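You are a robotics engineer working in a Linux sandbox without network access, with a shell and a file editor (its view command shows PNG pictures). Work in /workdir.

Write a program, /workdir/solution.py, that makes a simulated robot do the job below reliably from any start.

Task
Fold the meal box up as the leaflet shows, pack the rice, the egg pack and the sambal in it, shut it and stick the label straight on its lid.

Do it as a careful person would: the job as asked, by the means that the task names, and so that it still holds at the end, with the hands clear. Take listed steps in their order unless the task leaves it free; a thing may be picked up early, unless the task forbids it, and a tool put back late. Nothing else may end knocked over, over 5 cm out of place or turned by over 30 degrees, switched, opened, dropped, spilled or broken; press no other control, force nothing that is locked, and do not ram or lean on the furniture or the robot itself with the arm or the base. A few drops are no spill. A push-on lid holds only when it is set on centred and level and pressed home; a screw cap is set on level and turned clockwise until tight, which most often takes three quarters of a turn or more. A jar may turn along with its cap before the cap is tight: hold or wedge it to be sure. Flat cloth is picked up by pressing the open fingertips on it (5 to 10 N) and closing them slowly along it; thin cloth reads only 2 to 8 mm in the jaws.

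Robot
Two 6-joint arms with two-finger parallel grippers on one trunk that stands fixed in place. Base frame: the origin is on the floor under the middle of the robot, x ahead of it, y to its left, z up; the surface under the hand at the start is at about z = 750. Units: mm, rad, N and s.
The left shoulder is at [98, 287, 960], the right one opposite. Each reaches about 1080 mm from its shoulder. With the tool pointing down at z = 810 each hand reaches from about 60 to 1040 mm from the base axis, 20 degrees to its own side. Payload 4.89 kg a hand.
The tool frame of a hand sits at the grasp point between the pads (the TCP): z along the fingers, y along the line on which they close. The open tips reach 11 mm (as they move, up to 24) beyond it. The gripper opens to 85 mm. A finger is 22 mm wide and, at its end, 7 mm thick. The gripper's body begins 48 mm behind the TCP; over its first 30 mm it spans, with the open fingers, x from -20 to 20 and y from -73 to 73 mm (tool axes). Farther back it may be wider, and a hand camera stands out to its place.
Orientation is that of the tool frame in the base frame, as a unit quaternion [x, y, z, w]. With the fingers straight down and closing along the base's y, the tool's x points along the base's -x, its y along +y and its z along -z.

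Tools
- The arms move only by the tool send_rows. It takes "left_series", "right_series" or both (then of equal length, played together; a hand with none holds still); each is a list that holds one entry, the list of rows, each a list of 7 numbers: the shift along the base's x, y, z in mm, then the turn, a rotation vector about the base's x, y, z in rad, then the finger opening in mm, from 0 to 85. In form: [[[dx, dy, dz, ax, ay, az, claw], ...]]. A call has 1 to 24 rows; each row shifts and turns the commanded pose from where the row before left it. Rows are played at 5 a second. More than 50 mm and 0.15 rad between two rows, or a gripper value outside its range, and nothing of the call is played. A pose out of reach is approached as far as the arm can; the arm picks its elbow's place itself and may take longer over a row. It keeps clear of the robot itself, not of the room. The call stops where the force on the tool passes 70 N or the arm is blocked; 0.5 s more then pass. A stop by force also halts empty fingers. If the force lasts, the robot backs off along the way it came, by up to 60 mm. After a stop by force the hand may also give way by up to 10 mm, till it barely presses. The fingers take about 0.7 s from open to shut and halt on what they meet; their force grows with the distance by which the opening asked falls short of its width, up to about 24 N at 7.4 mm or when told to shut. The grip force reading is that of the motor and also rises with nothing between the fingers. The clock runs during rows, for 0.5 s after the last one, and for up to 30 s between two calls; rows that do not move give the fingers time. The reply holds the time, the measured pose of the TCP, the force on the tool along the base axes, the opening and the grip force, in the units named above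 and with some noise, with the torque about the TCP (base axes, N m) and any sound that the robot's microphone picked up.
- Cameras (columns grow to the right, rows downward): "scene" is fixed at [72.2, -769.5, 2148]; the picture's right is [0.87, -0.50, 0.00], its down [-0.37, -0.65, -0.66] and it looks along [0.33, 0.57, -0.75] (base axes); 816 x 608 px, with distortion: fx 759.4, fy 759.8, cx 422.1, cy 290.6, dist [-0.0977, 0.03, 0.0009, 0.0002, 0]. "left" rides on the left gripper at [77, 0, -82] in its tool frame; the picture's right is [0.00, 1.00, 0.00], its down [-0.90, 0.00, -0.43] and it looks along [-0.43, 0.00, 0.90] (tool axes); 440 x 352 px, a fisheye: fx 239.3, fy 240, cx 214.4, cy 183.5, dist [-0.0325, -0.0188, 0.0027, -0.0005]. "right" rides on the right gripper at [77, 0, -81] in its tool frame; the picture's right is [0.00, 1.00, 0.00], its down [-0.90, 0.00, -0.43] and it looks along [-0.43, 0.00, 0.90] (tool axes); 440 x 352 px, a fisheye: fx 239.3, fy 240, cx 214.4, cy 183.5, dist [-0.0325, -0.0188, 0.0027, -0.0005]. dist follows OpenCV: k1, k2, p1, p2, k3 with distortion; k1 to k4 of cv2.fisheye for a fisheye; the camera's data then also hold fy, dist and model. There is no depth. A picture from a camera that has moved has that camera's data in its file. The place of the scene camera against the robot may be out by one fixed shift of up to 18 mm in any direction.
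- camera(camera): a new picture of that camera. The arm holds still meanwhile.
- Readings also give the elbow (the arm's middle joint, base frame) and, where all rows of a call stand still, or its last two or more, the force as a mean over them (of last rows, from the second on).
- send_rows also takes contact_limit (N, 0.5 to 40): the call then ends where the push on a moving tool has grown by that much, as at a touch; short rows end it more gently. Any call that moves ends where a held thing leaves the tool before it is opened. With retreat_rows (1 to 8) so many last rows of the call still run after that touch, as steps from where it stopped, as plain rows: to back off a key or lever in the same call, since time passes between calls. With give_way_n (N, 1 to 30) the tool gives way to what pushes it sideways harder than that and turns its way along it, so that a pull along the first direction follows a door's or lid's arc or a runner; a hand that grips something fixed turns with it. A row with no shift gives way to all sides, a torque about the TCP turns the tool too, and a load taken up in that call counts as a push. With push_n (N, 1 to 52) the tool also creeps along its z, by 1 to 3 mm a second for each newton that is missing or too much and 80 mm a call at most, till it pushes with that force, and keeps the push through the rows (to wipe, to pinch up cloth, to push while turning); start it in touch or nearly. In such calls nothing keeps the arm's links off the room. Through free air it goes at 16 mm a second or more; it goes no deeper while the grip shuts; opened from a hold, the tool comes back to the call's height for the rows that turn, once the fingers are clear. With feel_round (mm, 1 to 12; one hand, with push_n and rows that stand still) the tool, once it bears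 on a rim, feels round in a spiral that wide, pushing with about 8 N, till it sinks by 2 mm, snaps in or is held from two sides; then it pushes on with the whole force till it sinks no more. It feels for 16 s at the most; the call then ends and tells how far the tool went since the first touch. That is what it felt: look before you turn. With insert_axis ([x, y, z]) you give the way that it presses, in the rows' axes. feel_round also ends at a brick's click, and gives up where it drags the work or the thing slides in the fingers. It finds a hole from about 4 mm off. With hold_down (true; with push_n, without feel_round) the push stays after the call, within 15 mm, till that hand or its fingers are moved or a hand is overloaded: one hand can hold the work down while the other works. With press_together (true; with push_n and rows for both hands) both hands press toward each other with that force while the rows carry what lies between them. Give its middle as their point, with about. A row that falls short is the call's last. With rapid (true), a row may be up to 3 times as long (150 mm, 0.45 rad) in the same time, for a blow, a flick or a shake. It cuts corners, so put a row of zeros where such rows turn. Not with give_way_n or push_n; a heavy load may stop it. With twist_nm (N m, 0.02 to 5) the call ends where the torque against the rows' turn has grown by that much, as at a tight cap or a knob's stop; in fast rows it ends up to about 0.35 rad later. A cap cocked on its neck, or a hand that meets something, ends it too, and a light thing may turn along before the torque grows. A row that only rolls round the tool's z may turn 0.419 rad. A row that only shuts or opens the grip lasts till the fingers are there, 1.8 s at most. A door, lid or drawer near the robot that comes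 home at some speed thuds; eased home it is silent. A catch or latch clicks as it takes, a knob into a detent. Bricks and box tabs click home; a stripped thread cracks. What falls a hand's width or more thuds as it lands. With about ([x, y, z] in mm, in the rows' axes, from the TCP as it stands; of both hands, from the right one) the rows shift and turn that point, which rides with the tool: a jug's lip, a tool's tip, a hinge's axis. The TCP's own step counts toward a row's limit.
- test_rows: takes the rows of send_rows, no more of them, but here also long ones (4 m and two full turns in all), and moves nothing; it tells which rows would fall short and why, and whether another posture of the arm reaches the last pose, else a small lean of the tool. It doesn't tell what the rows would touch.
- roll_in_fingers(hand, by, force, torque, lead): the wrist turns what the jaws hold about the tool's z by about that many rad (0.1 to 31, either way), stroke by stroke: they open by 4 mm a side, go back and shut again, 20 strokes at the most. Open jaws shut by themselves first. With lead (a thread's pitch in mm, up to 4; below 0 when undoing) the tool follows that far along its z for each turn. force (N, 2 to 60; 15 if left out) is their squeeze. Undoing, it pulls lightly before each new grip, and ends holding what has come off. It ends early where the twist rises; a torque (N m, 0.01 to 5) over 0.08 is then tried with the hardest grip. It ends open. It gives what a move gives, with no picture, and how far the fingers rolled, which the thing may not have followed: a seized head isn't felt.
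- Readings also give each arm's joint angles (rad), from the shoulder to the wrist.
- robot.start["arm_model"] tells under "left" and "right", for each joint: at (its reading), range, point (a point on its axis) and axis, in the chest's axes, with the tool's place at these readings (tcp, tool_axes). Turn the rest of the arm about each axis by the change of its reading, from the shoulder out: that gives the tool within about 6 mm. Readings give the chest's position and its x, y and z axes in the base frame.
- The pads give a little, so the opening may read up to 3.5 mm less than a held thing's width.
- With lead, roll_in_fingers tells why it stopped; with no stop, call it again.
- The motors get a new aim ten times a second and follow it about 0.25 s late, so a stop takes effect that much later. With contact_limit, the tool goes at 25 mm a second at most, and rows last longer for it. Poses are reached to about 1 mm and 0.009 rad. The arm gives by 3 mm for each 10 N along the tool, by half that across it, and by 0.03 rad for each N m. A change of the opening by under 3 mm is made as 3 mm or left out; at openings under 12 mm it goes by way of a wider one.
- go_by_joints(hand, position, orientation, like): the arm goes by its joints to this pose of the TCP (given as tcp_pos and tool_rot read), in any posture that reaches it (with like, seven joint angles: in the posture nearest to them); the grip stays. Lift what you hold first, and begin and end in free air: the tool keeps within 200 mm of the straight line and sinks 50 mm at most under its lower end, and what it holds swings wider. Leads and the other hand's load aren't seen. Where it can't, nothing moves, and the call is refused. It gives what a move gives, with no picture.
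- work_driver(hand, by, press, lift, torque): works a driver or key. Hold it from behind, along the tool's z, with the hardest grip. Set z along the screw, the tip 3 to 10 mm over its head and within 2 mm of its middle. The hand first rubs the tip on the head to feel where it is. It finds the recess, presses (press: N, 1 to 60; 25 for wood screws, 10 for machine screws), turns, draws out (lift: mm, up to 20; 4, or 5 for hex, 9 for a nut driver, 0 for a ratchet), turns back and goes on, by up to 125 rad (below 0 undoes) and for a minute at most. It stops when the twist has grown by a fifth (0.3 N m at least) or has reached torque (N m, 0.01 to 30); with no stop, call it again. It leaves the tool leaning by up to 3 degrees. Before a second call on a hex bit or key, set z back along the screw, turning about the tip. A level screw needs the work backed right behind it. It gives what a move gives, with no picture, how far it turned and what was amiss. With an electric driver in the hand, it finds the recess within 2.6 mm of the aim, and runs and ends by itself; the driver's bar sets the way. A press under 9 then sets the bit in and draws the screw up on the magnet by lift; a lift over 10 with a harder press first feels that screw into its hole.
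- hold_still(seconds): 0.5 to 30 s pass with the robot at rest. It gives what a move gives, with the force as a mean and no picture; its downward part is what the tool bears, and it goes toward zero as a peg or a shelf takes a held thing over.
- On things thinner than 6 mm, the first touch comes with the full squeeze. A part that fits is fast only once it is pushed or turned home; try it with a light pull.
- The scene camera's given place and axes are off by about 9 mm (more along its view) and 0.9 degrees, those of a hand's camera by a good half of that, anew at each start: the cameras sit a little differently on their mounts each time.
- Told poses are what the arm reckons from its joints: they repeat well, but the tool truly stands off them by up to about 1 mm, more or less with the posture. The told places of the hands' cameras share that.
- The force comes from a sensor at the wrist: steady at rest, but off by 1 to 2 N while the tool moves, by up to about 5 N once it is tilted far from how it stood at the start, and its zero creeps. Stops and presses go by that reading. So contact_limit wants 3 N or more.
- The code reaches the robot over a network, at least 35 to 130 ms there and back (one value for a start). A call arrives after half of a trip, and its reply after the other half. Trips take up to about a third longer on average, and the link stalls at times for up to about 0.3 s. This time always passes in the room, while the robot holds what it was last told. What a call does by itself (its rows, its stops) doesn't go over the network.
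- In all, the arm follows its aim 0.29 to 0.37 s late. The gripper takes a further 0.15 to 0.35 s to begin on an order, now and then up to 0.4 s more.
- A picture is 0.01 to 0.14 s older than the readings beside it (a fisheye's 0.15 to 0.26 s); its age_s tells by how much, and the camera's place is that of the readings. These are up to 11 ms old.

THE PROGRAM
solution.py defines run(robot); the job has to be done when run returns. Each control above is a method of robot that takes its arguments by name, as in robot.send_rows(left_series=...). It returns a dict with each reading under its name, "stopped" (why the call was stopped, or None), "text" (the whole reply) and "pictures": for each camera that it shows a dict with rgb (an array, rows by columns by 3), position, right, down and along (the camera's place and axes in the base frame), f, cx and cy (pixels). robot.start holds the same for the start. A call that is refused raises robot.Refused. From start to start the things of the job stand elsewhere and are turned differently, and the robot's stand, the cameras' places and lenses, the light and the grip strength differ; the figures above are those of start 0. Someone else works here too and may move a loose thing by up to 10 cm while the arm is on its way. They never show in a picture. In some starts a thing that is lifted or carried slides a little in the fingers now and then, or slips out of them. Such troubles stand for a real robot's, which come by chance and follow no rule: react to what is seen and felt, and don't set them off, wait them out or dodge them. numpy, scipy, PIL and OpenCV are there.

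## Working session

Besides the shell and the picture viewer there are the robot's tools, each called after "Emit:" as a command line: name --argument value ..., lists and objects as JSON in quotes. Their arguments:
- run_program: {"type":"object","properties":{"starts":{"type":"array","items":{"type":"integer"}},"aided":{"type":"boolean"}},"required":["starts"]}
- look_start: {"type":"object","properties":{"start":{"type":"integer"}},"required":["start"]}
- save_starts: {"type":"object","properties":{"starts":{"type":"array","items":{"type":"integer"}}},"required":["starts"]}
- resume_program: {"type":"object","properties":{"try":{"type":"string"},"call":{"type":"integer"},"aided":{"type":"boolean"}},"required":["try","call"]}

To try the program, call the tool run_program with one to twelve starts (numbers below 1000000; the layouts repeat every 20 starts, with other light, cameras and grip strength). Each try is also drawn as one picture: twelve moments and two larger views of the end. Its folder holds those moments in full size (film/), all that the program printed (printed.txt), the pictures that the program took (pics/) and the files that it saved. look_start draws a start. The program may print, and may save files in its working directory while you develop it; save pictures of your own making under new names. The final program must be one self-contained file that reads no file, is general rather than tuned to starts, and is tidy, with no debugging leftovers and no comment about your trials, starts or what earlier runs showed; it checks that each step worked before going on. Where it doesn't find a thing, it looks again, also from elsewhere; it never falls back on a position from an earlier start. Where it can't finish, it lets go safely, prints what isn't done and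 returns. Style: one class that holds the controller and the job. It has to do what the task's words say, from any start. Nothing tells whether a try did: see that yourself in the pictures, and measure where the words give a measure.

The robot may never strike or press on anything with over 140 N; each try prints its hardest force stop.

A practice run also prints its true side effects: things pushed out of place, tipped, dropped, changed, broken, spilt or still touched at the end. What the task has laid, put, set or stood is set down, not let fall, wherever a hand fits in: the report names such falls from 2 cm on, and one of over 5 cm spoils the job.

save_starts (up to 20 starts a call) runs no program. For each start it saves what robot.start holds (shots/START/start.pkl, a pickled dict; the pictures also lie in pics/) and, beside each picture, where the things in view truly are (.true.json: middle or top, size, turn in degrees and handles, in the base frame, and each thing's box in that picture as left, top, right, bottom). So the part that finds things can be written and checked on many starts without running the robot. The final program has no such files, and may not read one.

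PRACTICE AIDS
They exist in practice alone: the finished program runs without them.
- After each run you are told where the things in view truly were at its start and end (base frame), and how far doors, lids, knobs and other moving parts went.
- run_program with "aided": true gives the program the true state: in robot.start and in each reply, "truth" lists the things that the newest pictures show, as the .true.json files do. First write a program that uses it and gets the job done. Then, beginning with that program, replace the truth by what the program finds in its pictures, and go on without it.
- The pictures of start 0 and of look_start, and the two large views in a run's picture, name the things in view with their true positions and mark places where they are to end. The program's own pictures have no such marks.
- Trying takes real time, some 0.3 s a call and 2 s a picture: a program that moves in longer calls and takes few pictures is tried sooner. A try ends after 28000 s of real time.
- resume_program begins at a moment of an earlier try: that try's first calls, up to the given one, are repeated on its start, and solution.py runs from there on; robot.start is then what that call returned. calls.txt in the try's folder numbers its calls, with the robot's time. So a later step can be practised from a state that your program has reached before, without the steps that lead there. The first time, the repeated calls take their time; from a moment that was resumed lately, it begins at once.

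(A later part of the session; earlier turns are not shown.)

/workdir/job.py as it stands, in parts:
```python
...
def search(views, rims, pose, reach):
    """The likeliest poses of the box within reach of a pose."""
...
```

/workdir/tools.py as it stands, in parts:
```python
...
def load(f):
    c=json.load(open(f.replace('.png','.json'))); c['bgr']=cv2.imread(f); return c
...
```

```bash
cd /workdir; cut -c1-260 runs/056_start20/log.txt
```

```text
calibrated [1.0, 0.98, 1.0, 1.0, 0.99, 1.0, 0.97, 0.98] #24 t=34 |l [-17.2 236.7 230.4] F[1 1 0] w85 |r [-13. -243.2 230.6] F[-1 0 -1] w85 | 
surveyed #30 t=43 <rice err[1.1 -3.3] -1.2> <egg err[0.9 -0.5] -1.2> <labe err[1.9 -2.5] -1.6> |l [-11.9 191.2 318.6] F[0 0 0] w85 |r [9.7 -429.1 318.] F[0 0 -1] w85 | 
done find the things #33 t=47 L0.99/1 | at[505.3 119.1 750.8 -1.8]
held #38 t=53 L0.95/1 |l [243. 123.4 110.3] F[1 0 0] w0 |r [-20.2 -0. 8.2] F[-4 -2 31] w31 | 
landed #43 t=59 L0.88/0 |l [243. 123.5 0.] F[1 1 4] w0 | 
edge #44 t=61 |l [237.5 121.5 0.1] F[7 2 2] w0 | 
back lift #45 t=66 |l [172.4 121.7 132.7] F[5 2 3] w0 | Lwing=10 B=40 lid=15
edge again #47 t=71 |l [238.2 122.9 1.3] F[1 0 2] w0 | Lwing=0 B=10 lid=-2
back lift 2 #48 t=76 |l [77. 122.6 151.6] F[2 0 0] w0 | Lwing=8 B=82 lid=9
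done lift the back wall #54 t=83 L0.91/1 GB=30/31 | Lwing=1
held #59 t=89 L0.97/1 |l [-9.6 240.8 228.9] F[1 1 0] w85 |r [1.2 -227. 1.5] F[-3 -2 27] w83 | B=31
back held #65 t=104 L1.00/1 |l [-3.4 -14.6 36.5] F[0 3 13] w0 | B=153 lid=4 Rbe=-44 Lbe=-44
done fold the back wall #72 t=113 L0.85/1 GB=85/153 | Lbe=-18 Rbe=-18
tuck held #77 t=122 GB=85/153 L0.98/1 |l [-7.8 240. 229.5] F[0 1 0] w85 |r [79.6 -0.5 215.6] F[0 -1 1] w3 | lid=1 B=84
slid #83 t=129 L0.87/6 |l [-2.5 239.7 229.6] F[0 0 0] w85 |r [-5.4 -240. 230.8] F[0 0 -1] w85 | at[504.4 21.3 750.8 -14.7]
held #88 t=135 L0.86/1 |l [-21.6 0.2 7.7] F[-6 1 31] w31 |r [-148.1 -120.1 110.8] F[0 -1 0] w0 | B=82
landed #93 t=141 L0.77/3 |r [-147.3 -22.5 0.1] F[-1 -1 2] w0 | box[1.4 -0.2 -0.8 0.]
edge #94 t=144 |r [-137.9 -22.5 0.] F[-6 -2 6] w0 | 
front lift #95 t=148 |r [-110.7 -23.2 53.4] F[0 0 0] w0 | 
aborted the front stands at -2 degrees #102 t=155 L1.00/2 GF=-2/0 |l [-13.3 238.7 230.5] F[0 0 0] w85 |r [-10.4 -241. 230.1] F[0 -1 -1] w85 | box[-0.6 -1.3 -0.3 0.]
held #107 t=161 L1.00/2 |l [-21.2 -0.6 7.7] F[-5 -2 31] w31 |r [-148. -118.5 110.6] F[0 -1 0] w0 | box[-0.6 0.3 -0.4 0.]
landed #112 t=167 L0.99/1 |r [-147.3 -21.8 0.1] F[0 -2 4] w0 | 
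edge #113 t=170 |r [-138.1 -22. 0.1] F[-11 -2 6] w0 | box[1.1 0.5 -0.6 0.]
front lift #114 t=174 |l [-19.2 -0.2 7.6] F[-1 0 30] w31 |r [-113.1 -22.5 53.3] F[-10 -2 4] w0 | F=48 box[2. 0.8 0.4 0.]
done lift the front wall #121 t=180 L0.97/3 GF=15/19 | box[0.2 -0.9 0.2 0.]
held #126 t=186 L1.00/1 |l [1.1 227.5 1.6] F[-3 -3 28] w82 |r [-12.4 -241.6 229.8] F[0 -1 -1] w85 | 
front held #131 t=197 L1.00/1 |r [-16.4 51.2 28.7] F[-1 -1 15] w0 | F=149 Lfe=-28 Rfe=-28 box[4.8 0.2 1.4 0.]
done fold the front wall #138 t=208 L1.00/6 GF=85/85 | Rfe=-10 Lfe=-10 box[-0.2 -1. 0.3 0.]
held #143 t=215 L1.00/0 |l [0.8 228.6 1.2] F[-3 1 30] w83 |r [-21. -240.3 229.7] F[0 -1 -1] w85 | F=85
at ear #149 t=220 L1.00/1 L0.96/0 |r [105.6 -137.8 11.1] F[-1 -1 -2] w0 | 
ear held #151 t=227 |r [33.6 -66. 20.3] F[-1 -1 -2] w0 | Rbe=150 B=76 box[-1.7 -0.6 -0.8 0.]
at ear #156 t=234 L1.00/1 |r [-96.6 -137.9 11.3] F[0 0 -1] w0 | 
ear held #158 t=240 |r [-34.3 -66.3 20.7] F[0 -2 -1] w0 | Rfe=153 Rbe=85 F=77 box[1.8 -0.6 0.3 0.]
done fold the right ears #164 t=249 L1.00/2 GRbe=85/85 GRfe=85/87 | Rfe=87 box[0. 0.2 -0.1 0.]
held #169 t=255 L1.00/1 |l [-11.1 240.2 229.8] F[0 1 0] w84 |r [-0.1 -226.9 1.9] F[-2 -1 26] w82 | 
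at ear #175 t=260 L1.00/0 L0.92/1 |l [106.3 139.4 10.5] F[0 1 -1] w0 | 
ear held #177 t=268 |l [34.6 67.7 20.7] F[0 2 -1] w0 | Lbe=148
at ear #182 t=273 L0.96/1 |l [-95.8 139.2 11.4] F[0 1 0] w0 | 
ear held #184 t=280 |l [-34. 67.7 20.5] F[1 1 0] w0 | Lfe=150 Lbe=84
done fold the left ears #190 t=290 L1.00/1 GLbe=85/84 GLfe=85/86 | Lfe=86
held #195 t=295 L1.00/1 |l [-13.4 240.1 230.] F[0 1 0] w85 |r [0.6 -227.9 1.7] F[-6 -2 28] w83 | 
front stood #199 t=300 L1.00/0 |l [-72.1 -49.5 57.5] F[-1 0 0] w0 | F=90
back stood #201 t=309 |l [69.9 120.9 154.3] F[0 0 0] w0 | 
done stand the walls upright #207 t=316 L1.00/1 GF=85/90 GB=88/86 | box[-0.2 -1.5 0.2 0.]
held #212 t=324 L1.00/1 |l [-0.7 261.9 130.1] F[0 0 0] w0 |r [-2.8 -28.6 4.2] F[-5 -6 27] w0 | F=85 B=86
landed #217 t=329 L1.00/1 |l [0.9 262.1 -0.3] F[0 0 4] w0 | 
edge #218 t=332 |l [1.2 253.5 0.] F[0 9 4] w0 | 
side lift #219 t=335 |l [1.2 216.5 63.3] F[1 5 6] w0 | Lin=50 Ltop=11
rolled over #223 t=342 GLin=20/20 |l [0. 154.4 19.3] F[0 3 0] w50 | Lin=136 Ltop=9 Lout=8
raised #224 t=347 |l [0.1 76.8 45.6] F[1 1 1] w47 | Lin=125 Ltop=7 Lout=89 Lfe=89 Lbe=89
down #227 t=352 |l [1.1 94.8 20.4] F[-3 -2 22] w9 |r [-33.8 -177.2 154.2] F[0 0 -1] w0 | Lin=120 Ltop=60 box[-0.6 -0.3 -0.8 0.]
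 >> #228 ['heard: click, click']
pressed #228 t=356 |l [1.2 95.5 7.6] F[-7 0 54] w10 | Lin=86 Ltop=94 F=87 box[-0.8 0.6 0.2 1.]
done lock the left wall #233 t=361 L1.00/3 GLout=92/90 | box[-0.4 -1.9 0.2 0.]
held #238 t=368 L0.87/1 |l [-3.7 27.7 4.] F[-6 1 27] w0 |r [-1. -259.9 129.8] F[0 0 0] w0 | B=88
landed #243 t=374 L0.65/2 |r [-1.4 -260.4 0.1] F[-2 -1 4] w0 | box[0.8 1.1 0.1 0.]
edge #244 t=376 |r [-0.7 -253. 0.1] F[1 -8 5] w0 | 
side lift #245 t=380 |r [-0.8 -216.6 62.9] F[1 -6 6] w0 | Rin=50 Rtop=11
rolled over #249 t=387 GRin=18/20 |r [-0. -153.9 19.6] F[-1 -3 0] w50 | Rin=136 Rtop=9 Rout=7
raised #250 t=392 |l [-2.5 30. 4.] F[-3 1 26] w0 |r [-0.1 -75.7 45.6] F[1 -1 1] w47 | Rin=125 Rtop=7 Rout=89 Rfe=89 Rbe=89
down #253 t=397 |l [-33.8 179.7 155.] F[0 0 0] w0 |r [1.5 -93.2 22.6] F[-1 1 25] w9 | Rin=120 Rout=90 Rtop=60
 >> #254 ['stopped in row 3 (right hand): the force on the tool passed its limit at 70 N (the readings are from after the stop)']
pressed #255 t=401 |r [1.7 -94.1 16.7] F[-1 -2 10] w9 | 
down #256 t=404 |r [0.5 -94.2 13.9] F[0 -1 13] w9 | 
pressed #258 t=410 |r [1.3 -94. 10.3] F[-5 -8 55] w9 | Rin=103 Rtop=77
 >> #259 ['heard: click, click']
down #259 t=413 |r [-0.8 -91.1 7.6] F[-3 5 46] w10 | Rin=89 Rtop=91 F=89 Ltop=93 box[1. 4.2 0.1 1.]
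pressed #260 t=416 |r [-0.6 -91.4 7.4] F[-4 4 52] w9 | Rin=87 Rtop=93
done lock the right wall #265 t=422 L0.98/1 GRout=95/90 | box[0.1 -0.5 -0.3 0.]
Frice #270 t=430 <rice err[-0. -1.6] 3.4> <rice err[0.7 -0.2] 0.2> |l [122.4 347.2 88.3] F[0 0 0] w68 |r [-12.4 -238.9 231.7] F[-1 -1 -1] w85 | 
Frice #272 t=431 <rice err[0.5 -0.4] 0.1> |l [122.1 348.6 48.6] F[0 0 0] w68 | 
at rice #273 t=434 |l [122. 348.5 18.6] F[0 0 0] w68 | 
gripped #274 t=436 |l [123.9 349.4 12.3] F[0 0 3] w48 | 
placed #279 t=446 L0.84/1 |l [14.9 52.4 16.2] F[0 0 -1] w48 | B=89 rice[14.5 51. 21. 0. 22.]
packed #281 t=450 |l [-40.2 0.4 190.9] F[0 0 0] w85 | rice[14.2 51.9 13. -1. 0.]
done pack the rice #287 t=454 L1.00/1 <rice err[-0.1 -0.8] 0.7> L0.99/1 | 
Fegg pack #292 t=462 <egg err[1.3 -0.6] -1.5> <egg err[1.8 0.1] -0.4> |l [83.5 424.3 90.3] F[0 0 0] w66 | 
Fegg pack #294 t=463 <egg err[1.7 -0.1] -1.7> |l [83.8 424.8 49.8] F[0 0 0] w66 | 
at egg pack #295 t=465 |l [84. 424.7 20.] F[0 0 0] w66 | 
gripped #296 t=468 |l [85.8 425.6 13.9] F[0 0 0] w48 | 
placed #301 t=477 L1.00/1 |l [19.5 -51.1 18.3] F[0 1 -1] w48 |r [-9.7 -238.7 231.6] F[-1 0 -1] w85 | egg [17.5 -49.6 23. 0.9 22.]
packed #303 t=482 |l [-40.6 0.9 190.5] F[1 0 0] w85 | egg [16.9 -51.8 13. 0.9 0.]
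done pack the egg pack #309 t=486 L1.00/1 <egg err[0.5 -0.6] -0.6> L0.66/4e[-0.1 -3.9 0.2] | box[-0.1 -3.9 0.2 0.] egg [17.3 -56.3 13. 1.2 0.]
Fsambal #314 t=495 <samb err[-1. -2.4] 0.0> <samb err[-0.3 0.8] 0.0> |l [43. 491. 88.3] F[0 0 0] w65 |r [-8.4 -243.6 231.7] F[-1 0 -1] w85 | 
Fsambal #316 t=496 <samb err[-0.4 1.2] 0.0> |l [42.7 494.6 48.4] F[1 0 0] w65 | 
at sambal #317 t=498 |l [42.9 494.5 18.7] F[0 0 0] w65 | 
gripped #318 t=500 |l [43. 494.4 12.7] F[0 0 3] w47 | samb[671. 493. 767. 15. 0.]
placed #323 t=510 L0.87/4 |l [-27.6 -10.1 21.4] F[1 0 0] w47 |r [-9.6 -239.9 231.7] F[-1 0 -1] w85 | box[-0.3 -0.1 -0.1 0.] samb[-26.7 -10.3 26. 90.9 0.]
packed #325 t=514 |l [-40.5 0.4 190.7] F[0 0 0] w85 | samb[-25.2 -7.9 12. 91.9 0.]
done pack the sambal #331 t=518 L1.00/1 <samb err[-0.4 0.] 0.0> L0.97/1 | 
held #337 t=529 L0.97/1 |l [-10.1 239.3 230.8] F[0 0 -1] w85 |r [64.1 1.4 219.] F[0 0 8] w3 | lid=-1
wing #341 t=536 L0.98/1e[-1.5 0.1 -1.1] |l [31.2 55.7 134.7] F[-1 3 -1] w0 | Lwing=150
done fold the left wing #348 t=549 L0.99/1 GLwing=85/86 | Lwing=86
held #354 t=557 L0.97/2 |l [64.3 -0.7 219.8] F[1 -2 8] w3 |r [-6.5 -238.4 229.8] F[0 -1 -1] w85 | box[-1.5 1.5 0.8 0.] egg [16.7 -51.8 13. 1.8 0.]
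wing #358 t=565 L0.87/1 |r [32.1 -56.5 135.1] F[-3 -2 -2] w0 | Rwing=151 box[-1.3 1. -0.2 0.]
done fold the right wing #365 t=578 L0.96/2 GRwing=85/86 | Rwing=86
held #370 t=584 L0.92/1 |l [-9.2 238.8 230.7] F[0 0 0] w85 |r [1.4 -101.4 73.6] F[-3 -1 20] w41 | box[0.2 0. -0.2 0.]
held #378 t=592 L0.85/1 L0.80/1 |l [64.5 0.1 219.5] F[0 1 8] w3 | 
tuck #381 t=595 L0.85/0 |l [44.3 0.1 196.5] F[-2 3 11] w3 | tuck=84 lid=-3
done fold the tuck flap #389 t=609 L1.00/1 Gtuck=30/47 | tuck=47
held #394 t=615 L0.94/2 |l [-9.3 241.7 230.4] F[0 0 0] w85 | lid=-1
lid #400 t=620 L0.76/2 L0.66/1 |l [24.3 15.4 194.4] F[0 0 3] w50 | tuck=78 lid=8
lid #401 t=621 |l [33.1 15.3 165.6] F[-1 -1 3] w43 | tuck=115 lid=5
lid #402 t=624 |l [-29.1 15.2 97.9] F[-4 1 4] w44 | tuck=117 Rwing=89 lid=62 Lwing=89
lid #404 t=627 |l [-56. 14.7 76.5] F[-1 0 2] w40 | tuck=91 lid=89
lid pressed #405 t=630 |l [-54.6 15. 71.6] F[1 0 10] w41 | tuck=88 lid=91
done shut the lid #410 t=634 L0.98/2 Glid=90/91 | 
Flabel #416 t=644 <labe err[-0.3 -4.6] 2.4> <labe err[0.5 -0.7] -0.5> <labe err[0.3 -0.5] -0.1> |l [-5.6 239.7 230.1] F[0 0 0] w85 |r [208.8 -202.8 134.5] F[-1 0 0] w85 | 
scooped #419 t=649 <labe err[3. 0.1] -2.4> |r [185.2 -221.1 91.] F[1 1 -2] w36 | labe[675. -202. 831. -94. 0.]
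pinched #420 t=650 |r [183.9 -221.4 94.8] F[-8 -3 10] w0 | labe[675. -202. 839. -94. 0.]
turned #421 t=652 |r [193.9 -220.6 97.] F[-4 -3 10] w0 | labe[675. -202. 840. -94. 0.]
peeled #423 t=657 |r [213.6 -216.9 192.8] F[-1 0 -1] w0 | labe[678. -202. 904. -94. 90.]
over lid [-3.3 8.5 6.] #427 t=662 L0.84/1 <hang err[-7.4 3.7] -2.6> |l [50.7 21. 190.1] F[0 1 0] w85 |r [-16. -53.4 148.] F[0 0 -1] w0 | labe[4.9 -18. 118. -81.5 49.]
laid #428 t=668 |r [-27.8 -55.3 87.9] F[0 0 0] w0 | B=91 labe[7.8 -17.4 83. -88.5 2.]
out #432 t=676 |l [16.6 -20.8 77.6] F[0 2 9] w25 |r [-52. -55.3 97.1] F[0 0 -1] w8 | labe[4.9 -18. 74. -88.5 2.]
labelled [5.3 3.4 1.8] #449 t=704 L0.86/1 <labe err[-0.2 -1.] 0.2> |l [19.1 -20.3 187.] F[0 0 0] w85 |r [-8.6 -239.2 229.9] F[-1 -1 -1] w85 | Rtop=92
done stick the label on #452 t=707 L0.99/1 | 
end #452 t=707 |l [-10.8 238.4 230.6] F[0 0 0] w85 | 
```

```bash
cd /workdir; for k in 20 22 23 26 27 29 30 31 33 36 38 39; do echo "== $k"; awk '/^scooped/{p=1} p' runs/056_start$k/log.txt | grep -v "^done\|^end\|^turned\|^out" | sed 's/|l [^|]*//; s/ t=[0-9]*//' | cut -c1-200; done
```

```text
== 20
scooped #419 <labe err[3. 0.1] -2.4> |r [185.2 -221.1 91.] F[1 1 -2] w36 | labe[675. -202. 831. -94. 0.]
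pinched #420 |r [183.9 -221.4 94.8] F[-8 -3 10] w0 | labe[675. -202. 839. -94. 0.]
peeled #423 |r [213.6 -216.9 192.8] F[-1 0 -1] w0 | labe[678. -202. 904. -94. 90.]
over lid [-3.3 8.5 6.] #427 L0.84/1 <hang err[-7.4 3.7] -2.6> |r [-16. -53.4 148.] F[0 0 -1] w0 | labe[4.9 -18. 118. -81.5 49.]
laid #428 |r [-27.8 -55.3 87.9] F[0 0 0] w0 | B=91 labe[7.8 -17.4 83. -88.5 2.]
labelled [5.3 3.4 1.8] #449 L0.86/1 <labe err[-0.2 -1.] 0.2> |r [-8.6 -239.2 229.9] F[-1 -1 -1] w85 | Rtop=92
== 22
scooped #433 <labe err[2.1 0.5] -2.9> |r [76.5 -360.2 91.] F[0 -1 1] w36 | labe[626. -317. 832. -110. 0.]
pinched #434 | labe[630. -317. 839. -110. 0.]
peeled #437 |r [103.5 -368.4 192.4] F[0 0 0] w0 | labe[630. -320. 899. -109. 90.]
over lid [2.9 4.2 1.6] #441 L0.86/1 <hang err[-9.5 3.3] -1.2> |r [-15.2 -55.5 147.4] F[1 -2 1] w0 | labe[12.4 -20.8 114. -87.2 49.]
laid #442 |r [-26.9 -55.4 88.6] F[-2 -4 5] w1 | labe[12.4 -20.8 82. -92.2 2.]
labelled [11.5 -1. -2.1] #463 L0.66/3 <labe err[-0.1 -0.2] 0.8> |r [-7.9 -236.8 229.9] F[0 -1 0] w85 | labe[11.6 -20.2 74. -92.9 2.]
== 23
== 26
scooped #428 <labe err[2.2 0.8] -3.3> |r [-207.9 -349. 91.8] F[1 -2 1] w36 | labe[502. -329. 832. -92. 0.]
pinched #429 |r [-208.7 -349.1 94.6] F[-5 0 11] w0 | labe[502. -329. 839. -92. 0.]
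peeled #432 |r [-181. -359.1 193.3] F[-1 -1 0] w0 | labe[505. -331. 904. -92. 91.]
over lid [-4.4 6.2 6.8] #436 L0.71/2 <hang err[-11.3 -1.5] -2.2> |r [-17.1 -52.9 148.] F[2 -4 2] w0 | box[0.6 0. -0.1 0.] labe[7.1 -20.6 119. -81.1 49.]
laid #437 |r [-29.5 -55.3 87.9] F[2 -3 2] w0 | labe[4.9 -21. 82. -88.1 2.]
labelled [2.7 -0. 1.9] #458 L0.60/1 <labe err[-2. -0.2] 0.2> |r [-12.4 -241.5 230.3] F[0 -2 -1] w85 | Rtop=93 labe[4.7 -22.3 74. -88.3 2.]
== 27
scooped #451 <labe err[3.6 1.6] -1.3> |r [97.1 -435.7 91.] F[0 -1 -1] w36 | labe[530. -461. 832. -79. 0.]
pinched #452 | labe[530. -460. 839. -79. 0.]
peeled #455 |r [123. -424.2 192.9] F[0 0 -1] w0 | labe[536. -464. 906. -79. 92.]
over lid [-4.3 -1.1 1.9] #459 L0.42/2 <hang err[-7.7 0.4] -1.5> |r [-17. -52.7 147.6] F[0 -1 -1] w0 | box[0.6 1.9 -0.7 0.] labe[3.4 -22. 118. -86.7 49.]
laid #460 |r [-27.9 -54.4 86.5] F[0 -2 0] w0 | labe[7.3 -21.2 84. -91.7 2.]
labelled [3.3 -4.8 -1.6] #481 L0.78/2 <labe err[-1.3 -0.4] 0.1> |r [-8.3 -241.3 229.2] F[0 0 0] w85 | Rtop=90 labe[4.5 -24. 74. -91.6 2.]
== 29
scooped #410 <labe err[1.8 -0.6] -2.9> |r [-20.4 -455. 91.2] F[0 0 -1] w36 | labe[642. -390. 832. -103. 0.]
pinched #411 |r [-21.3 -454.9 93.7] F[-6 0 8] w0 | labe[645. -390. 838. -103. 0.]
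peeled #414 |r [6.9 -461.9 192.2] F[0 -1 0] w0 | labe[644. -393. 904. -102. 92.]
over lid [-3.4 4. 4.5] #418 L0.80/1 <hang err[-10.2 1.4] -2.1> |r [-16.3 -57.1 147.2] F[0 -1 0] w0 | labe[6.9 -21.1 118. -83.4 49.]
laid #419 |r [-28. -56.7 87.] F[0 -1 1] w0 | Rtop=92 labe[4.9 -20.1 83. -90.4 2.]
labelled [5. -0.6 -0.4] #440 L0.91/1 <labe err[-0.2 -1.4] 0.1> |r [-10.4 -240.1 229.2] F[0 0 0] w85 | box[-0.7 0.3 0.6 0.] labe[5.2 -19.7 74. -90.4 2.]
== 30
scooped #417 <labe err[1.9 1.4] -3.2> |r [62.3 -371.6 91.2] F[0 1 2] w36 | labe[632. -290. 832. -96. 0.]
pinched #418 | labe[632. -290. 839. -96. 0.]
peeled #421 |r [91. -373. 192.4] F[0 0 0] w0 | labe[635. -291. 909. -95. 93.]
over lid [-6.5 1.8 4.] #425 L0.80/1 <hang err[-10.4 -1.3] -1.9> |r [-15.9 -53. 147.4] F[0 1 5] w0 | labe[3.9 -20. 120. -84.2 49.]
laid #426 |r [-26.8 -54.2 87.5] F[0 2 5] w0 | B=91 labe[2.9 -20. 85. -90.2 3.]
labelled [0.7 -0.4 0.1] #447 L0.83/1 <labe err[-2.1 -1.8] -0.2> |r [-7.6 -237.9 229.3] F[-1 -1 2] w85 | labe[2.8 -19.4 74. -89.7 2.]
== 31
scooped #442 <labe err[2.5 1.1] -3.8> |r [76.7 -359.9 90.8] F[0 -1 1] w36 | labe[624. -431. 831. -84. 0.]
pinched #443 |r [75.4 -360.3 95.4] F[-6 0 14] w0 | labe[624. -431. 838. -84. 0.]
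peeled #446 |r [105.8 -357.6 192.3] F[0 0 1] w0 | labe[630. -432. 903. -83. 86.]
over lid [-3.3 4.9 6.] #450 L0.48/3e[-0.2 2.6 -0.8] <hang err[-9.2 -1.4] -2.2> |r [-17.2 -52. 147.2] F[1 -2 1] w0 | B=91 box[-0.2 2.6 -0.8 0.] labe[6.1 -18.6 117. -81.8 48.]
laid #451 |r [-27.8 -55.1 87.5] F[0 -2 4] w0 | labe[6.1 -19.6 82. -87.8 2.]
labelled [5.9 -1. 2.] #472 L0.98/6 <labe err[-1. -0.1] -0.3> |r [-8.5 -245.9 228.6] F[0 0 1] w85 | box[0.6 0.2 -0.7 0.] labe[6.9 -23. 74. -87.7 2.]
== 33
scooped #432 <labe err[2.2 0.8] -3.4> |r [65.3 -274.2 91.3] F[0 -1 -1] w36 | labe[601. -230. 832. -116. 0.]
pinched #433 |r [64.4 -274. 93.7] F[-5 -1 9] w0 | labe[607. -230. 838. -116. 0.]
peeled #436 |r [91.9 -283.9 193.1] F[1 -1 0] w0 | labe[603. -233. 906. -116. 92.]
over lid [-4.6 3.1 4.2] #440 L0.77/1 <hang err[-8.6 0.4] -3.5> |r [-17.8 -56.3 147.6] F[1 -2 0] w0 | labe[4.1 -19.8 119. -82.3 49.]
laid #441 |r [-29.3 -56.7 87.2] F[2 -2 0] w0 | box[0.2 -1.1 -0.3 0.] labe[4. -18.8 83. -89.3 2.]
labelled [3.7 1.9 0.5] #462 L0.92/3 <labe err[-0.1 -1.7] -0.4> |r [-10. -237. 230.1] F[1 -1 0] w85 | box[-0.4 1.2 -0.1 0.] labe[3.6 -17.5 74. -89.1 2.]
== 36
scooped #434 <labe err[0.7 0.6] -3.7> |r [-41.9 -456.7 90.8] F[3 0 2] w36 | labe[622. -443. 831. -91. 0.]
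pinched #435 |r [-42.9 -457.1 95.6] F[-4 0 13] w0 | labe[622. -443. 838. -91. 0.]
peeled #438 |r [-14. -456.9 192.4] F[1 0 0] w0 | labe[624. -444. 903. -91. 92.]
over lid [-3. 1.7 3.3] #442 L0.79/1 <hang err[-9.4 0.3] -2.4> |r [-18.5 -55.7 147.1] F[3 -1 3] w0 | box[0.6 0.5 -0.3 0.] labe[6.5 -21.5 117. -84.3 49.]
laid #443 |r [-29.6 -55.7 87.6] F[2 -1 6] w0 | B=91 labe[5.5 -20.5 82. -90.3 2.]
labelled [5.5 -0.2 0.4] #464 L0.72/2 <labe err[0.4 -1.] 0.3> |r [-11. -238.8 229.6] F[0 1 1] w85 | Rtop=91 labe[5.1 -20.2 74. -90. 2.]
== 38
scooped #491 <labe err[2.9 1.5] -3.8> |r [11.9 -460.5 91.2] F[-2 1 -1] w36 | labe[636. -407. 832. -90. 0.]
pinched #492 |r [11. -460.6 94.4] F[-7 1 7] w0 | labe[636. -407. 839. -90. 0.]
peeled #495 |r [40.6 -460.6 192.9] F[-1 2 -2] w0 | labe[639. -409. 904. -89. 92.]
over lid [-4.8 0.6 5.2] #499 L0.72/2 <hang err[-10. -0.2] -1.8> |r [-18. -58. 147.7] F[-2 0 -2] w0 | labe[5.4 -23.3 118. -83. 49.]
laid #500 |r [-29.2 -56.5 87.8] F[-2 0 -1] w0 | labe[4.4 -21.3 83. -89. 2.]
labelled [3.6 -0.3 0.5] #521 L0.79/1 <labe err[-1.1 -0.9] -0.6> |r [-10.7 -240.2 229.8] F[-1 1 -1] w85 | labe[4.8 -20.5 74. -89. 2.]
== 39
scooped #416 <labe err[0.6 0.3] -2.1> |r [-27.7 -467.4 90.7] F[-1 -1 -1] w36 | labe[548. -435. 831. -88. 0.]
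pinched #417 | labe[548. -435. 838. -88. 0.]
peeled #420 |r [0.6 -466.7 191.5] F[0 0 -1] w0 | labe[551. -436. 908. -88. 93.]
over lid [-9.5 1.5 5.3] #424 L0.68/1 <hang err[-12.7 -0.9] -3.2> |r [-17. -54.3 146.7] F[-2 -2 -2] w0 | labe[3.4 -21.9 120. -81.5 49.]
laid #425 |r [-29.5 -54.4 86.5] F[-1 -2 -1] w0 | labe[0.4 -20.9 84. -87.5 1.]
labelled [-0.9 0.6 1.1] #447 L0.88/2 <labe err[-1.4 0.1] -0.6> |r [-14.1 -236.2 229.] F[0 0 0] w85 | labe[0.5 -21.1 74. -88.3 2.]
```

```bash
cd /workdir; for k in 20 22 23 26 27 29 30 31 33 36 38 39; do echo "== $k"; grep -B2 "^front lift" runs/056_start$k/log.txt | sed 's/|l [^|]*//; s/ t=[0-9]*//; s/#[0-9]*//' | grep -v "^--" | cut -c1-130 | paste - - - ; done
```

```text
== 20
landed  L0.77/3 |r [-147.3 -22.5 0.1] F[-1 -1 2] w0 | box[1.4 -0.2 -0.8 0.]	edge  |r [-137.9 -22.5 0.] F[-6 -2 6] w0 | 	front lift  |r [-110.7 -23.2 53.4] F[0 0 0] w0 | 
landed  L0.99/1 |r [-147.3 -21.8 0.1] F[0 -2 4] w0 | 	edge  |r [-138.1 -22. 0.1] F[-11 -2 6] w0 | box[1.1 0.5 -0.6 0.]	front lift  |r [-113.1 -22.5 53.3] F[-10 -2 4] w0 | F=48 box[2. 0.8 0.4 0.]
== 22
landed  L0.73/4e[2.6 -0.4 -0.9] |r [-146.4 -21.7 0.4] F[2 0 3] w0 | box[2.6 -0.4 -0.9 0.]	edge  |r [-134.8 -21.6 0.3] F[-12 -1 4] w0 | 	front lift  |r [-109.8 -22.3 54.6] F[-9 0 5] w0 | F=48 box[4.8 -0.7 0.1 0.]
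== 23
landed  L0.60/4e[3.2 -1.5 -0.8] |r [-146.5 -21.6 0.] F[1 1 4] w0 | box[3.2 -1.5 -0.8 0.]	edge  |r [-135.4 -21.5 0.] F[-9 0 5] w0 | 	front lift  |r [-110.4 -22.5 53.3] F[-9 -2 4] w0 | F=48
== 26
landed  L0.62/1 |r [-146.7 -21.9 -0.6] F[-2 0 5] w0 | 	edge  |r [-138.3 -22. -0.7] F[-10 -2 5] w0 | 	front lift  |r [-113.5 -22.2 53.1] F[-9 -2 5] w0 | F=48
== 27
 >>  ['stopped in row 4 (right hand): the force on the tool passed its limit at 70 N (the readings are from after the stop)']	edge  |r [-142.4 -21. 0.3] F[0 0 1] w0 | 	front lift  |r [-117.6 -20.9 54.1] F[0 0 -1] w0 | box[0.3 -1.9 -0.1 0.]
landed  L0.56/1 |r [-147.3 -21.6 0.2] F[0 -1 5] w0 | 	edge  |r [-139.1 -21.4 0.2] F[-10 0 8] w0 | 	front lift  |r [-114.9 -21.2 53.4] F[-10 -2 5] w0 | F=48
== 29
landed  L0.98/2 |r [-148.2 -22.3 -0.1] F[0 -1 5] w0 | box[1.6 0.8 -0.2 0.]	edge  |r [-137. -22.2 0.] F[-10 -1 5] w0 | 	front lift  |r [-111.6 -22.4 53.6] F[-9 -2 5] w0 | F=48
== 30
landed  L0.90/1 |r [-147. -22.1 0.] F[0 0 4] w0 | box[1. -1.9 -0.5 0.]	edge  |r [-138. -22.1 -0.1] F[-10 -1 6] w0 | 	front lift  |r [-112.9 -22.4 53.4] F[-9 -1 3] w0 | F=48
== 31
landed  L0.98/3e[2.4 -0.6 -0.5] |r [-146.9 -21.2 0.1] F[-1 1 3] w0 | box[2.4 -0.6 -0.5 0.]	edge  |r [-135.5 -21.6 -0.1] F[-9 0 5] w0 | 	front lift  |r [-110.7 -22.3 54.] F[-9 -3 5] w0 | F=48
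== 33
landed  L0.98/2 |r [-148.1 -21.9 0.1] F[1 -1 4] w0 | box[1.9 1.2 -0.1 0.]	edge  |r [-137.9 -21.8 0.2] F[-10 1 5] w0 | 	front lift  |r [-112.8 -21.8 53.9] F[-8 -1 4] w0 | F=48
== 36
landed  L1.00/3 |r [-146.9 -22.4 -0.3] F[1 0 2] w0 | box[1.8 0.1 -0. 0.]	edge  |r [-136.1 -22.2 -0.1] F[-12 -1 5] w0 | 	front lift  |r [-110.7 -22.5 54.1] F[-9 -2 4] w0 | F=49
== 38
landed  L0.95/2 |r [-147.2 -21.5 -0.1] F[-3 1 5] w0 | box[1.9 -1. -0.7 0.]	edge  |r [-138. -21.4 -0.1] F[-4 1 5] w0 | 	front lift  |r [-111.9 -21.9 52.8] F[0 1 -1] w0 | 
landed  L0.95/2 |r [-145.9 -21.6 -0.1] F[-1 1 6] w0 | box[1.4 -0.7 -0.6 0.]	edge  |r [-138. -22. -0.1] F[-8 1 8] w0 | 	front lift  |r [-111.8 -21.9 52.] F[-2 1 -1] w0 | 
landed  L0.94/2 |r [-147.4 -22.3 -0.2] F[-3 2 5] w0 | 	edge  |r [-138.1 -21.9 -0.1] F[-6 2 4] w0 | 	front lift  |r [-112.4 -22.3 52.2] F[-1 1 -1] w0 | 
landed  L1.00/1 |r [-147.4 -22.7 -0.1] F[0 1 4] w0 | 	edge  |r [-138.1 -22.3 -0.1] F[-9 1 6] w0 | 	front lift  |r [-112.8 -22.7 53.9] F[-10 0 4] w0 | F=48 box[1.1 -0.4 -0.4 0.]
== 39
landed  L1.00/1e[2. -0.9 -0.2] |r [-147.3 -21.8 -0.3] F[0 0 2] w0 | 	edge  |r [-137.3 -22. 0.1] F[-10 1 4] w0 | 	front lift  |r [-112.2 -22.3 53.8] F[-11 -1 6] w0 | F=49
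```

```bash
cd /workdir; cat > tq.py <<'E'
import pickle,numpy as np,sys
np.set_printoptions(precision=1,suppress=True,linewidth=200)
def tape(r): return pickle.load(open(f'/workdir/runs/{r}/tape.pkl','rb'))
def dump(r,a,b,hand='right',t=None):
    t=t or tape(r)
    for i in range(a,b+1):
        nm,k,x=t[i]
        if nm=='camera': continue
        o={q:v for q,v in k.items() if 'series' not in q}; rows=k.get(hand+'_series',[[]])[0]
        print(i,nm,o,len(rows),np.sum(rows,0)[:3] if rows else '', 't',x['clock'],np.array(x[hand+'_tcp_pos']),'F',np.array(x[hand+'_force']),'w',x[hand+'_gripper_width'],[l[:110] for l in x['text'].split('\n') if not l.startswith(('left','right','chest','clock','stopped: None','stops so')) and l.strip()])
E
grep "^landed\|^edge\|^front lift" runs/056_start38/log.txt | sed -n 4,16p | cut -c1-100; python - <<'E'
from tq import *
t=tape('056_start38')
import re
ns=[int(re.search(r'#(\d+)',l)[1]) for l in open('runs/056_start38/log.txt') if l.startswith('front lift')]
for n in ns: dump('',n-5,n,t=t); print()
print(t[ns[0]-1][2]['text'])
ns=[int(re.search(r'#(\d+)',l)[1]) for l in open('runs/056_start27/log.txt') if l.startswith('front lift')]
dump('056_start27',ns[0]-5,ns[0])
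ns=[int(re.search(r'#(\d+)',l)[1]) for l in open('runs/056_start36/log.txt') if l.startswith('front lift')]
dump('056_start36',ns[0]-5,ns[0])
E
```

```text
landed #94 t=154 L0.95/2 |r [-147.2 -21.5 -0.1] F[-3 1 5] w0 | box[1.9 -1. -0.7 0.]
edge #95 t=157 |r [-138. -21.4 -0.1] F[-4 1 5] w0 | 
front lift #96 t=161 |r [-111.9 -21.9 52.8] F[0 1 -1] w0 | 
landed #113 t=183 L0.95/2 |r [-145.9 -21.6 -0.1] F[-1 1 6] w0 | box[1.4 -0.7 -0.6 0.]
edge #114 t=185 |r [-138. -22. -0.1] F[-8 1 8] w0 | 
front lift #115 t=189 |r [-111.8 -21.9 52.] F[-2 1 -1] w0 | 
landed #132 t=212 L0.94/2 |r [-147.4 -22.3 -0.2] F[-3 2 5] w0 | 
edge #133 t=214 |r [-138.1 -21.9 -0.1] F[-6 2 4] w0 | 
front lift #134 t=218 |r [-112.4 -22.3 52.2] F[-1 1 -1] w0 | 
landed #151 t=239 L1.00/1 |r [-147.4 -22.7 -0.1] F[0 1 4] w0 | 
edge #152 t=242 |r [-138.1 -22.3 -0.1] F[-9 1 6] w0 | 
front lift #153 t=246 |r [-112.8 -22.7 53.9] F[-10 0 4] w0 | F=48 box[1.1 -0.4 -0.4 0.]
landed #270 t=430 L1.00/0 |l [-1.4 261.1 -1.1] F[0 0 4] w0 | 
92 send_rows {} 5 [ -26.9   93.6 -107. ] t 150.5 [ 534.3 -112.6  776.7] F [-1.6  1.1  0. ] w 0.0 []
93 send_rows {'contact_limit': 3} 11 [ 0.   0.  -7.5] t 152.4 [ 533.9 -112.9  773.9] F [-0.2  1.3  1.9] w 0.0 ['stopped in row 6 (right hand): the force on the tool changed by as much as was asked; the commanded pose now l']
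94 send_rows {'push_n': 4, 'insert_axis': [0.0, 0.0, -0.9999999999999999]} 5 [0. 0. 0.] t 154.2 [ 534.  -112.9  773.9] F [-3.5 -0.1  5.1] w 0.0 []
95 send_rows {'push_n': 12, 'insert_axis': [0.9628923878656207, 0.2698856227931437, 0.0]} 9 [0. 0. 0.] t 156.8 [ 542.9 -110.3  773.9] F [-4.6 -0.2  5.2] w 0.0 []
96 send_rows {} 16 [23.9  6.7 54.2] t 160.8 [ 568.1 -103.7  826.8] F [-0.6  0.5 -0.7] w 0.0 []

111 send_rows {} 5 [ -26.8   93.7 -107. ] t 178.6 [ 535.1 -113.1  777.8] F [-1.3  0.9 -0.4] w 0.0 []
112 send_rows {'contact_limit': 3} 11 [ 0.   0.  -7.5] t 180.8 [ 535.7 -112.7  773.9] F [-1.   1.5  1.1] w 0.0 ['stopped in row 8 (right hand): the force on the tool changed by as much as was asked; the commanded pose now l']
113 send_rows {'push_n': 4, 'insert_axis': [0.0, 0.0, -1.0]} 5 [0. 0. 0.] t 182.6 [ 535.7 -112.8  773.9] F [-1.2  0.3  5.9] w 0.0 []
114 send_rows {'push_n': 12, 'insert_axis': [0.9631923382620673, 0.2688131684148885, 0.0]} 9 [0. 0. 0.] t 185.2 [ 543.6 -111.   773.9] F [-7.8 -1.3  7.5] w 0.0 []
115 send_rows {} 16 [23.9  6.7 54.2] t 189.2 [ 568.7 -103.9  826. ] F [-2.3  0.5 -0.6] w 0.0 []

130 send_rows {} 5 [ -26.6   93.7 -107. ] t 207.4 [ 534.4 -113.2  777.4] F [-1.9  1.3 -0.8] w 0.0 []
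131 send_rows {'contact_limit': 3} 11 [ 0.   0.  -7.5] t 209.8 [ 534.5 -113.7  774.1] F [-2.   0.8 -0.3] w 0.0 ['stopped in row 9 (right hand): the force on the tool changed by as much as was asked; the commanded pose now l']
132 send_rows {'push_n': 4, 'insert_axis': [0.0, 0.0, -1.0]} 5 [0. 0. 0.] t 211.6 [ 534.8 -113.9  773.8] F [-3.4  1.6  5.1] w 0.0 []
133 send_rows {'push_n': 12, 'insert_axis': [0.9631325435712915, 0.2690273285632787, 0.0]} 9 [0. 0. 0.] t 214.2 [ 543.8 -111.   773.9] F [-5.9  0.3  4.4] w 0.0 []
134 send_rows {} 16 [23.9  6.7 54.2] t 218.2 [ 568.6 -104.5  826.2] F [-1.1  0.9 -1.1] w 0.0 []

149 send_rows {} 5 [ -26.3   93.8 -107. ] t 235.0 [ 535.  -113.7  777.3] F [-0.7  1.5 -0.5] w 0.0 []
150 send_rows {'contact_limit': 3} 11 [ 0.   0.  -7.5] t 237.2 [ 535.8 -113.9  773.9] F [-0.8  1.3  1.4] w 0.0 ['stopped in row 8 (right hand): the force on the tool changed by as much as was asked; the commanded pose now l']
151 send_rows {'push_n': 4, 'insert_axis': [0.0, 0.0, -1.0]} 5 [0. 0. 0.] t 239.0 [ 535.8 -113.9  773.9] F [-0.1  0.8  3.8] w 0.0 []
152 send_rows {'push_n': 12, 'insert_axis': [0.9640085236663096, 0.2658713341048681, 0.0]} 9 [0. 0. 0.] t 241.6 [ 544.8 -111.1  773.9] F [-9.2 -1.2  6. ] w 0.0 []
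153 send_rows {} 16 [23.9  6.6 54.2] t 245.6 [ 569.3 -104.7  827.9] F [-10.   -2.5   3.8] w 0.0 []

clock: 156.8
left_tcp_pos: [648.1, -46.7, 777.1]
left_tool_rot: [0.587, 0.766, -0.159, 0.209]
left_force: [-3.1, 2.5, 31.3]
left_mean force: [-3.01, 2.5, 31.11]
left_still pressing with: 32
left_wrist_torque: [-0.07, 0.34, -0.02]
left_gripper_width: 31.6
left_gripper_force: 3.7
left_joint angles: [0.354, 0.792, 0.0, 1.672, 2.793, 1.145, -0.883]
left_elbow: [341.8, 309.0, 1258.0]
right_tcp_pos: [542.9, -110.3, 773.9]
right_tool_rot: [0.797, -0.604, 0.0, 0.002]
right_force: [-4.6, -0.2, 5.2]
right_mean force: [-4.29, -0.1, 4.85]
right_wrist_torque: [-0.08, -0.08, 0.0]
right_gripper_width: 0.0
right_gripper_force: 14.6
right_joint angles: [0.335, 0.539, 0.0, 1.939, 2.473, 1.573, -1.51]
right_elbow: [264.1, -342.0, 1325.0]
right joints allow a turn about the tool's z of: [4.538, -1.396]
chest position: [-0.7, 0.1, 960.1]
chest axes: [[1.0, 0.0, 0.0009], [0.0, 1.0, -0.0001], [-0.0009, 0.0001, 1.0]]
92 send_rows {} 5 [ -42.   89. -107.] t 138.7 [ 381.3 -153.4  777.4] F [ 0.5 -0.2  0.4] w 0.0 []
93 send_rows {'contact_limit': 3} 11 [ 0.   0.  -7.5] t 140.7 [ 381.1 -153.5  774.3] F [ 0.5  0.2 -0.1] w 0.0 ['stopped in row 7 (right hand): the force on the tool changed by as much as was asked; the commanded pose now l']
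94 send_rows {'push_n': 4, 'insert_axis': [0.0, 0.0, -0.9999999999999999]} 5 [0. 0. 0.] t 142.4 [ 381.2 -153.   774.1] F [ 1.7 -0.5  2.3] w 0.0 []
95 send_rows {'push_n': 12, 'insert_axis': [0.9052744607447735, 0.42482720101620064, 0.0]} 9 [0. 0. 0.] t 143.6 [ 386.  -150.9  774.3] F [-0.2 -0.2  1.2] w 0.0 ['stopped in row 4 (right hand): the force on the tool passed its limit at 70 N (the readings are from after the']
96 send_rows {} 16 [22.5 10.5 54.2] t 147.5 [ 408.4 -140.3  828.1] F [ 0.3 -0.4 -0.6] w 0.0 []
92 send_rows {} 5 [  32.4   92.1 -107. ] t 139.6 [476.9 -29.1 777.5] F [-0.6  0.3  0.7] w 0.0 []
93 send_rows {'contact_limit': 3} 11 [ 0.   0.  -7.5] t 141.6 [476.7 -29.3 773.7] F [-1.   0.4  1.8] w 0.0 ['stopped in row 7 (right hand): the force on the tool changed by as much as was asked; the commanded pose now l']
94 send_rows {'push_n': 4, 'insert_axis': [0.0, 0.0, -0.9999999999999999]} 5 [0. 0. 0.] t 143.4 [476.6 -29.3 773.7] F [ 0.9 -0.2  2.5] w 0.0 []
95 send_rows {'push_n': 12, 'insert_axis': [0.9398989882102605, -0.34145262037554835, 0.0]} 9 [0. 0. 0.] t 145.9 [487.  -32.9 773.9] F [-11.3   3.    4.7] w 0.0 []
96 send_rows {} 16 [23.3 -8.5 54.2] t 149.8 [510.8 -41.8 828.1] F [-9.1  1.5  3.8] w 0.0 []
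```

```bash
cd /workdir; for k in 20 22 23 26 27 29 30 31 33 36 38 39; do echo "== $k"; grep "^down\|^pressed\|>> .*\(click\|70 N\)" runs/056_start$k/log.txt | sed 's/|[lr] \[[^|]*w0 //; s/ t=[0-9]*//; s/box\[.*//; s/ [LR]out=..//; s/ [FB]=..//g; s/ >> #[0-9]* //; s/stopped in row.*/70N/; s/heard: //' | tr '\n' ';' | cut -c1-700; echo; done
```

```text
== 20
down #227 |l [1.1 94.8 20.4] F[-3 -2 22] w9 | Lin=120 Ltop=60 ;['click, click'];pressed #228 |l [1.2 95.5 7.6] F[-7 0 54] w10 | Lin=86 Ltop=94 ;down #253 |r [1.5 -93.2 22.6] F[-1 1 25] w9 | Rin=120 Rtop=60;['70N;pressed #255 |r [1.7 -94.1 16.7] F[-1 -2 10] w9 | ;down #256 |r [0.5 -94.2 13.9] F[0 -1 13] w9 | ;pressed #258 |r [1.3 -94. 10.3] F[-5 -8 55] w9 | Rin=103 Rtop=77;['click, click'];down #259 |r [-0.8 -91.1 7.6] F[-3 5 46] w10 | Rin=89 Rtop=91 Ltop=93 ;pressed #260 |r [-0.6 -91.4 7.4] F[-4 4 52] w9 | Rin=87 Rtop=93;

== 22
down #223 |l [1.2 93.8 15.2] F[-1 -2 9] w9 | Lin=120 Ltop=60 ;['click, click'];pressed #224 |l [0.5 94.8 8.3] F[-3 0 5] w9 | Lin=94 Ltop=86;down #249 |r [0.3 -94.5 15.7] F[1 3 11] w9 | Rin=120 Rtop=60 ;['click, click'];pressed #250 |r [0.9 -94.6 8.2] F[-5 -4 50] w9 | Rin=87 Rtop=94 Ltop=84;

== 23
down #247 |l [0.7 96. 12.8] F[-1 -1 4] w9 | Lin=120 Ltop=60 ;['click, click'];pressed #248 |l [1. 96.1 7.7] F[-9 0 52] w10 | Lin=86 Ltop=94;down #274 |r [0.5 -95.2 12.2] F[-1 1 2] w9 | Rin=121 Rtop=59;['click, click'];pressed #275 |r [1.6 -94.8 8.9] F[-1 1 5] w10 | Rin=86 Rtop=94 Ltop=93 ;

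== 26
down #230 |l [-0.2 94.1 14.4] F[1 0 7] w9 | Lin=120 Ltop=59;['click, click'];pressed #232 |l [0.2 93.8 7.9] F[-4 9 55] w9 | Lin=94 Ltop=86;down #268 |r [1.2 -94.8 21.] F[-4 -2 22] w9 | Rin=120 Rtop=59 ;['click, click'];pressed #269 |r [1.2 -95.2 7.2] F[-8 -2 53] w10 | Rin=86 Rtop=95;

== 27
['70N;down #254 |l [0.6 94.9 15.4] F[-1 1 10] w9 | Lin=120 Ltop=59;['click, click'];pressed #255 |l [-0. 93. 8.4] F[-2 -1 5] w10 | Lin=100 Ltop=81 ;down #291 |r [1.1 -95. 14.5] F[-1 -3 9] w10 | Rin=122 Rtop=57;['click, click'];pressed #292 |r [0.4 -95.3 8.6] F[-1 0 4] w10 | Rin=89 Rtop=91 ;

== 29
down #213 |l [0.7 95.9 14.4] F[0 3 8] w10 | Lin=122 Ltop=57;['click, click'];pressed #214 |l [0.8 96.1 7.8] F[-1 0 2] w10 | Lin=87 Ltop=93;down #250 |r [0.5 -95.7 14.] F[-1 -3 8] w10 | Rin=122 Rtop=57 ;['click, click'];pressed #251 |r [0.4 -95.9 8.2] F[-1 -1 3] w10 | Rin=87 Rtop=93;

== 30
down #226 |l [0.5 95.8 13.2] F[0 2 8] w10 | Lin=121 Ltop=58;['click, click'];pressed #227 |l [0.2 95.7 7.4] F[-6 5 52] w9 | Lin=86 Ltop=94;down #252 |r [1.1 -95.2 13.6] F[-1 0 7] w10 | Rin=121 Rtop=58;['click, click'];pressed #253 |r [1.3 -95.3 8.2] F[-1 1 4] w10 | Rin=86 Rtop=94;

== 31
down #256 |l [0.8 95.5 14.7] F[1 2 7] w10 | Lin=120 Ltop=59 ;['click, click'];pressed #257 |l [0.6 95.6 8.2] F[-1 0 5] w10 | Lin=92 Ltop=88;down #282 |r [1.6 -95.7 14.6] F[-1 -3 10] w9 | Rin=120 Rtop=59;['click, click'];pressed #283 |r [1.3 -95.8 7.7] F[-7 -3 51] w10 | Rin=86 Rtop=94 Ltop=87;

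== 33
down #235 |l [1.1 95.8 13.8] F[0 2 6] w10 | Lin=121 Ltop=58;['click, click'];pressed #236 |l [1.4 95.3 9.9] F[0 0 6] w10 | Lin=98 Ltop=83;down #272 |r [0.6 -96.1 13.9] F[0 -2 7] w11 | Rin=122 Rtop=57 ;['click, click'];pressed #273 |r [1. -95.3 8.7] F[1 0 5] w10 | Rin=88 Rtop=93 ;

== 36
down #213 |l [1.4 95. 15.] F[-1 0 8] w9 | Lin=120 Ltop=59;['click, click'];pressed #214 |l [2.2 95.9 7.9] F[-8 1 52] w10 | Lin=88 Ltop=92;down #250 |r [1.4 -94.5 13.1] F[1 -2 8] w10 | Rin=121 Rtop=58 ;['click, click'];pressed #251 |r [1. -94.8 8.1] F[-1 -2 8] w10 | Rin=88 Rtop=92;

== 38
down #280 |l [1.7 95.2 12.2] F[0 0 3] w9 | Lin=120 Ltop=60;['click, click'];pressed #281 |l [1.7 95. 7.3] F[-1 1 4] w10 | Lin=86 Ltop=94;down #317 |r [0.1 -95.3 12.2] F[-3 0 3] w10 | Rin=121 Rtop=58;['click, click'];pressed #318 |r [0.4 -96. 8.4] F[-3 0 4] w10 | Rin=92 Rtop=89 Ltop=93;

== 39
down #219 |l [1.8 94.5 16.9] F[-2 -1 16] w9 | Lin=120 Ltop=59 ;['click, click'];pressed #220 |l [2.3 94.4 8.2] F[-7 4 53] w10 | Lin=88 Ltop=92;down #256 |r [0.7 -95.1 15.2] F[-2 -1 9] w9 | Rin=121 Rtop=59 ;['click, click'];pressed #257 |r [1.3 -94.6 7.6] F[-7 -6 52] w9 | Rin=86 Rtop=94;
```

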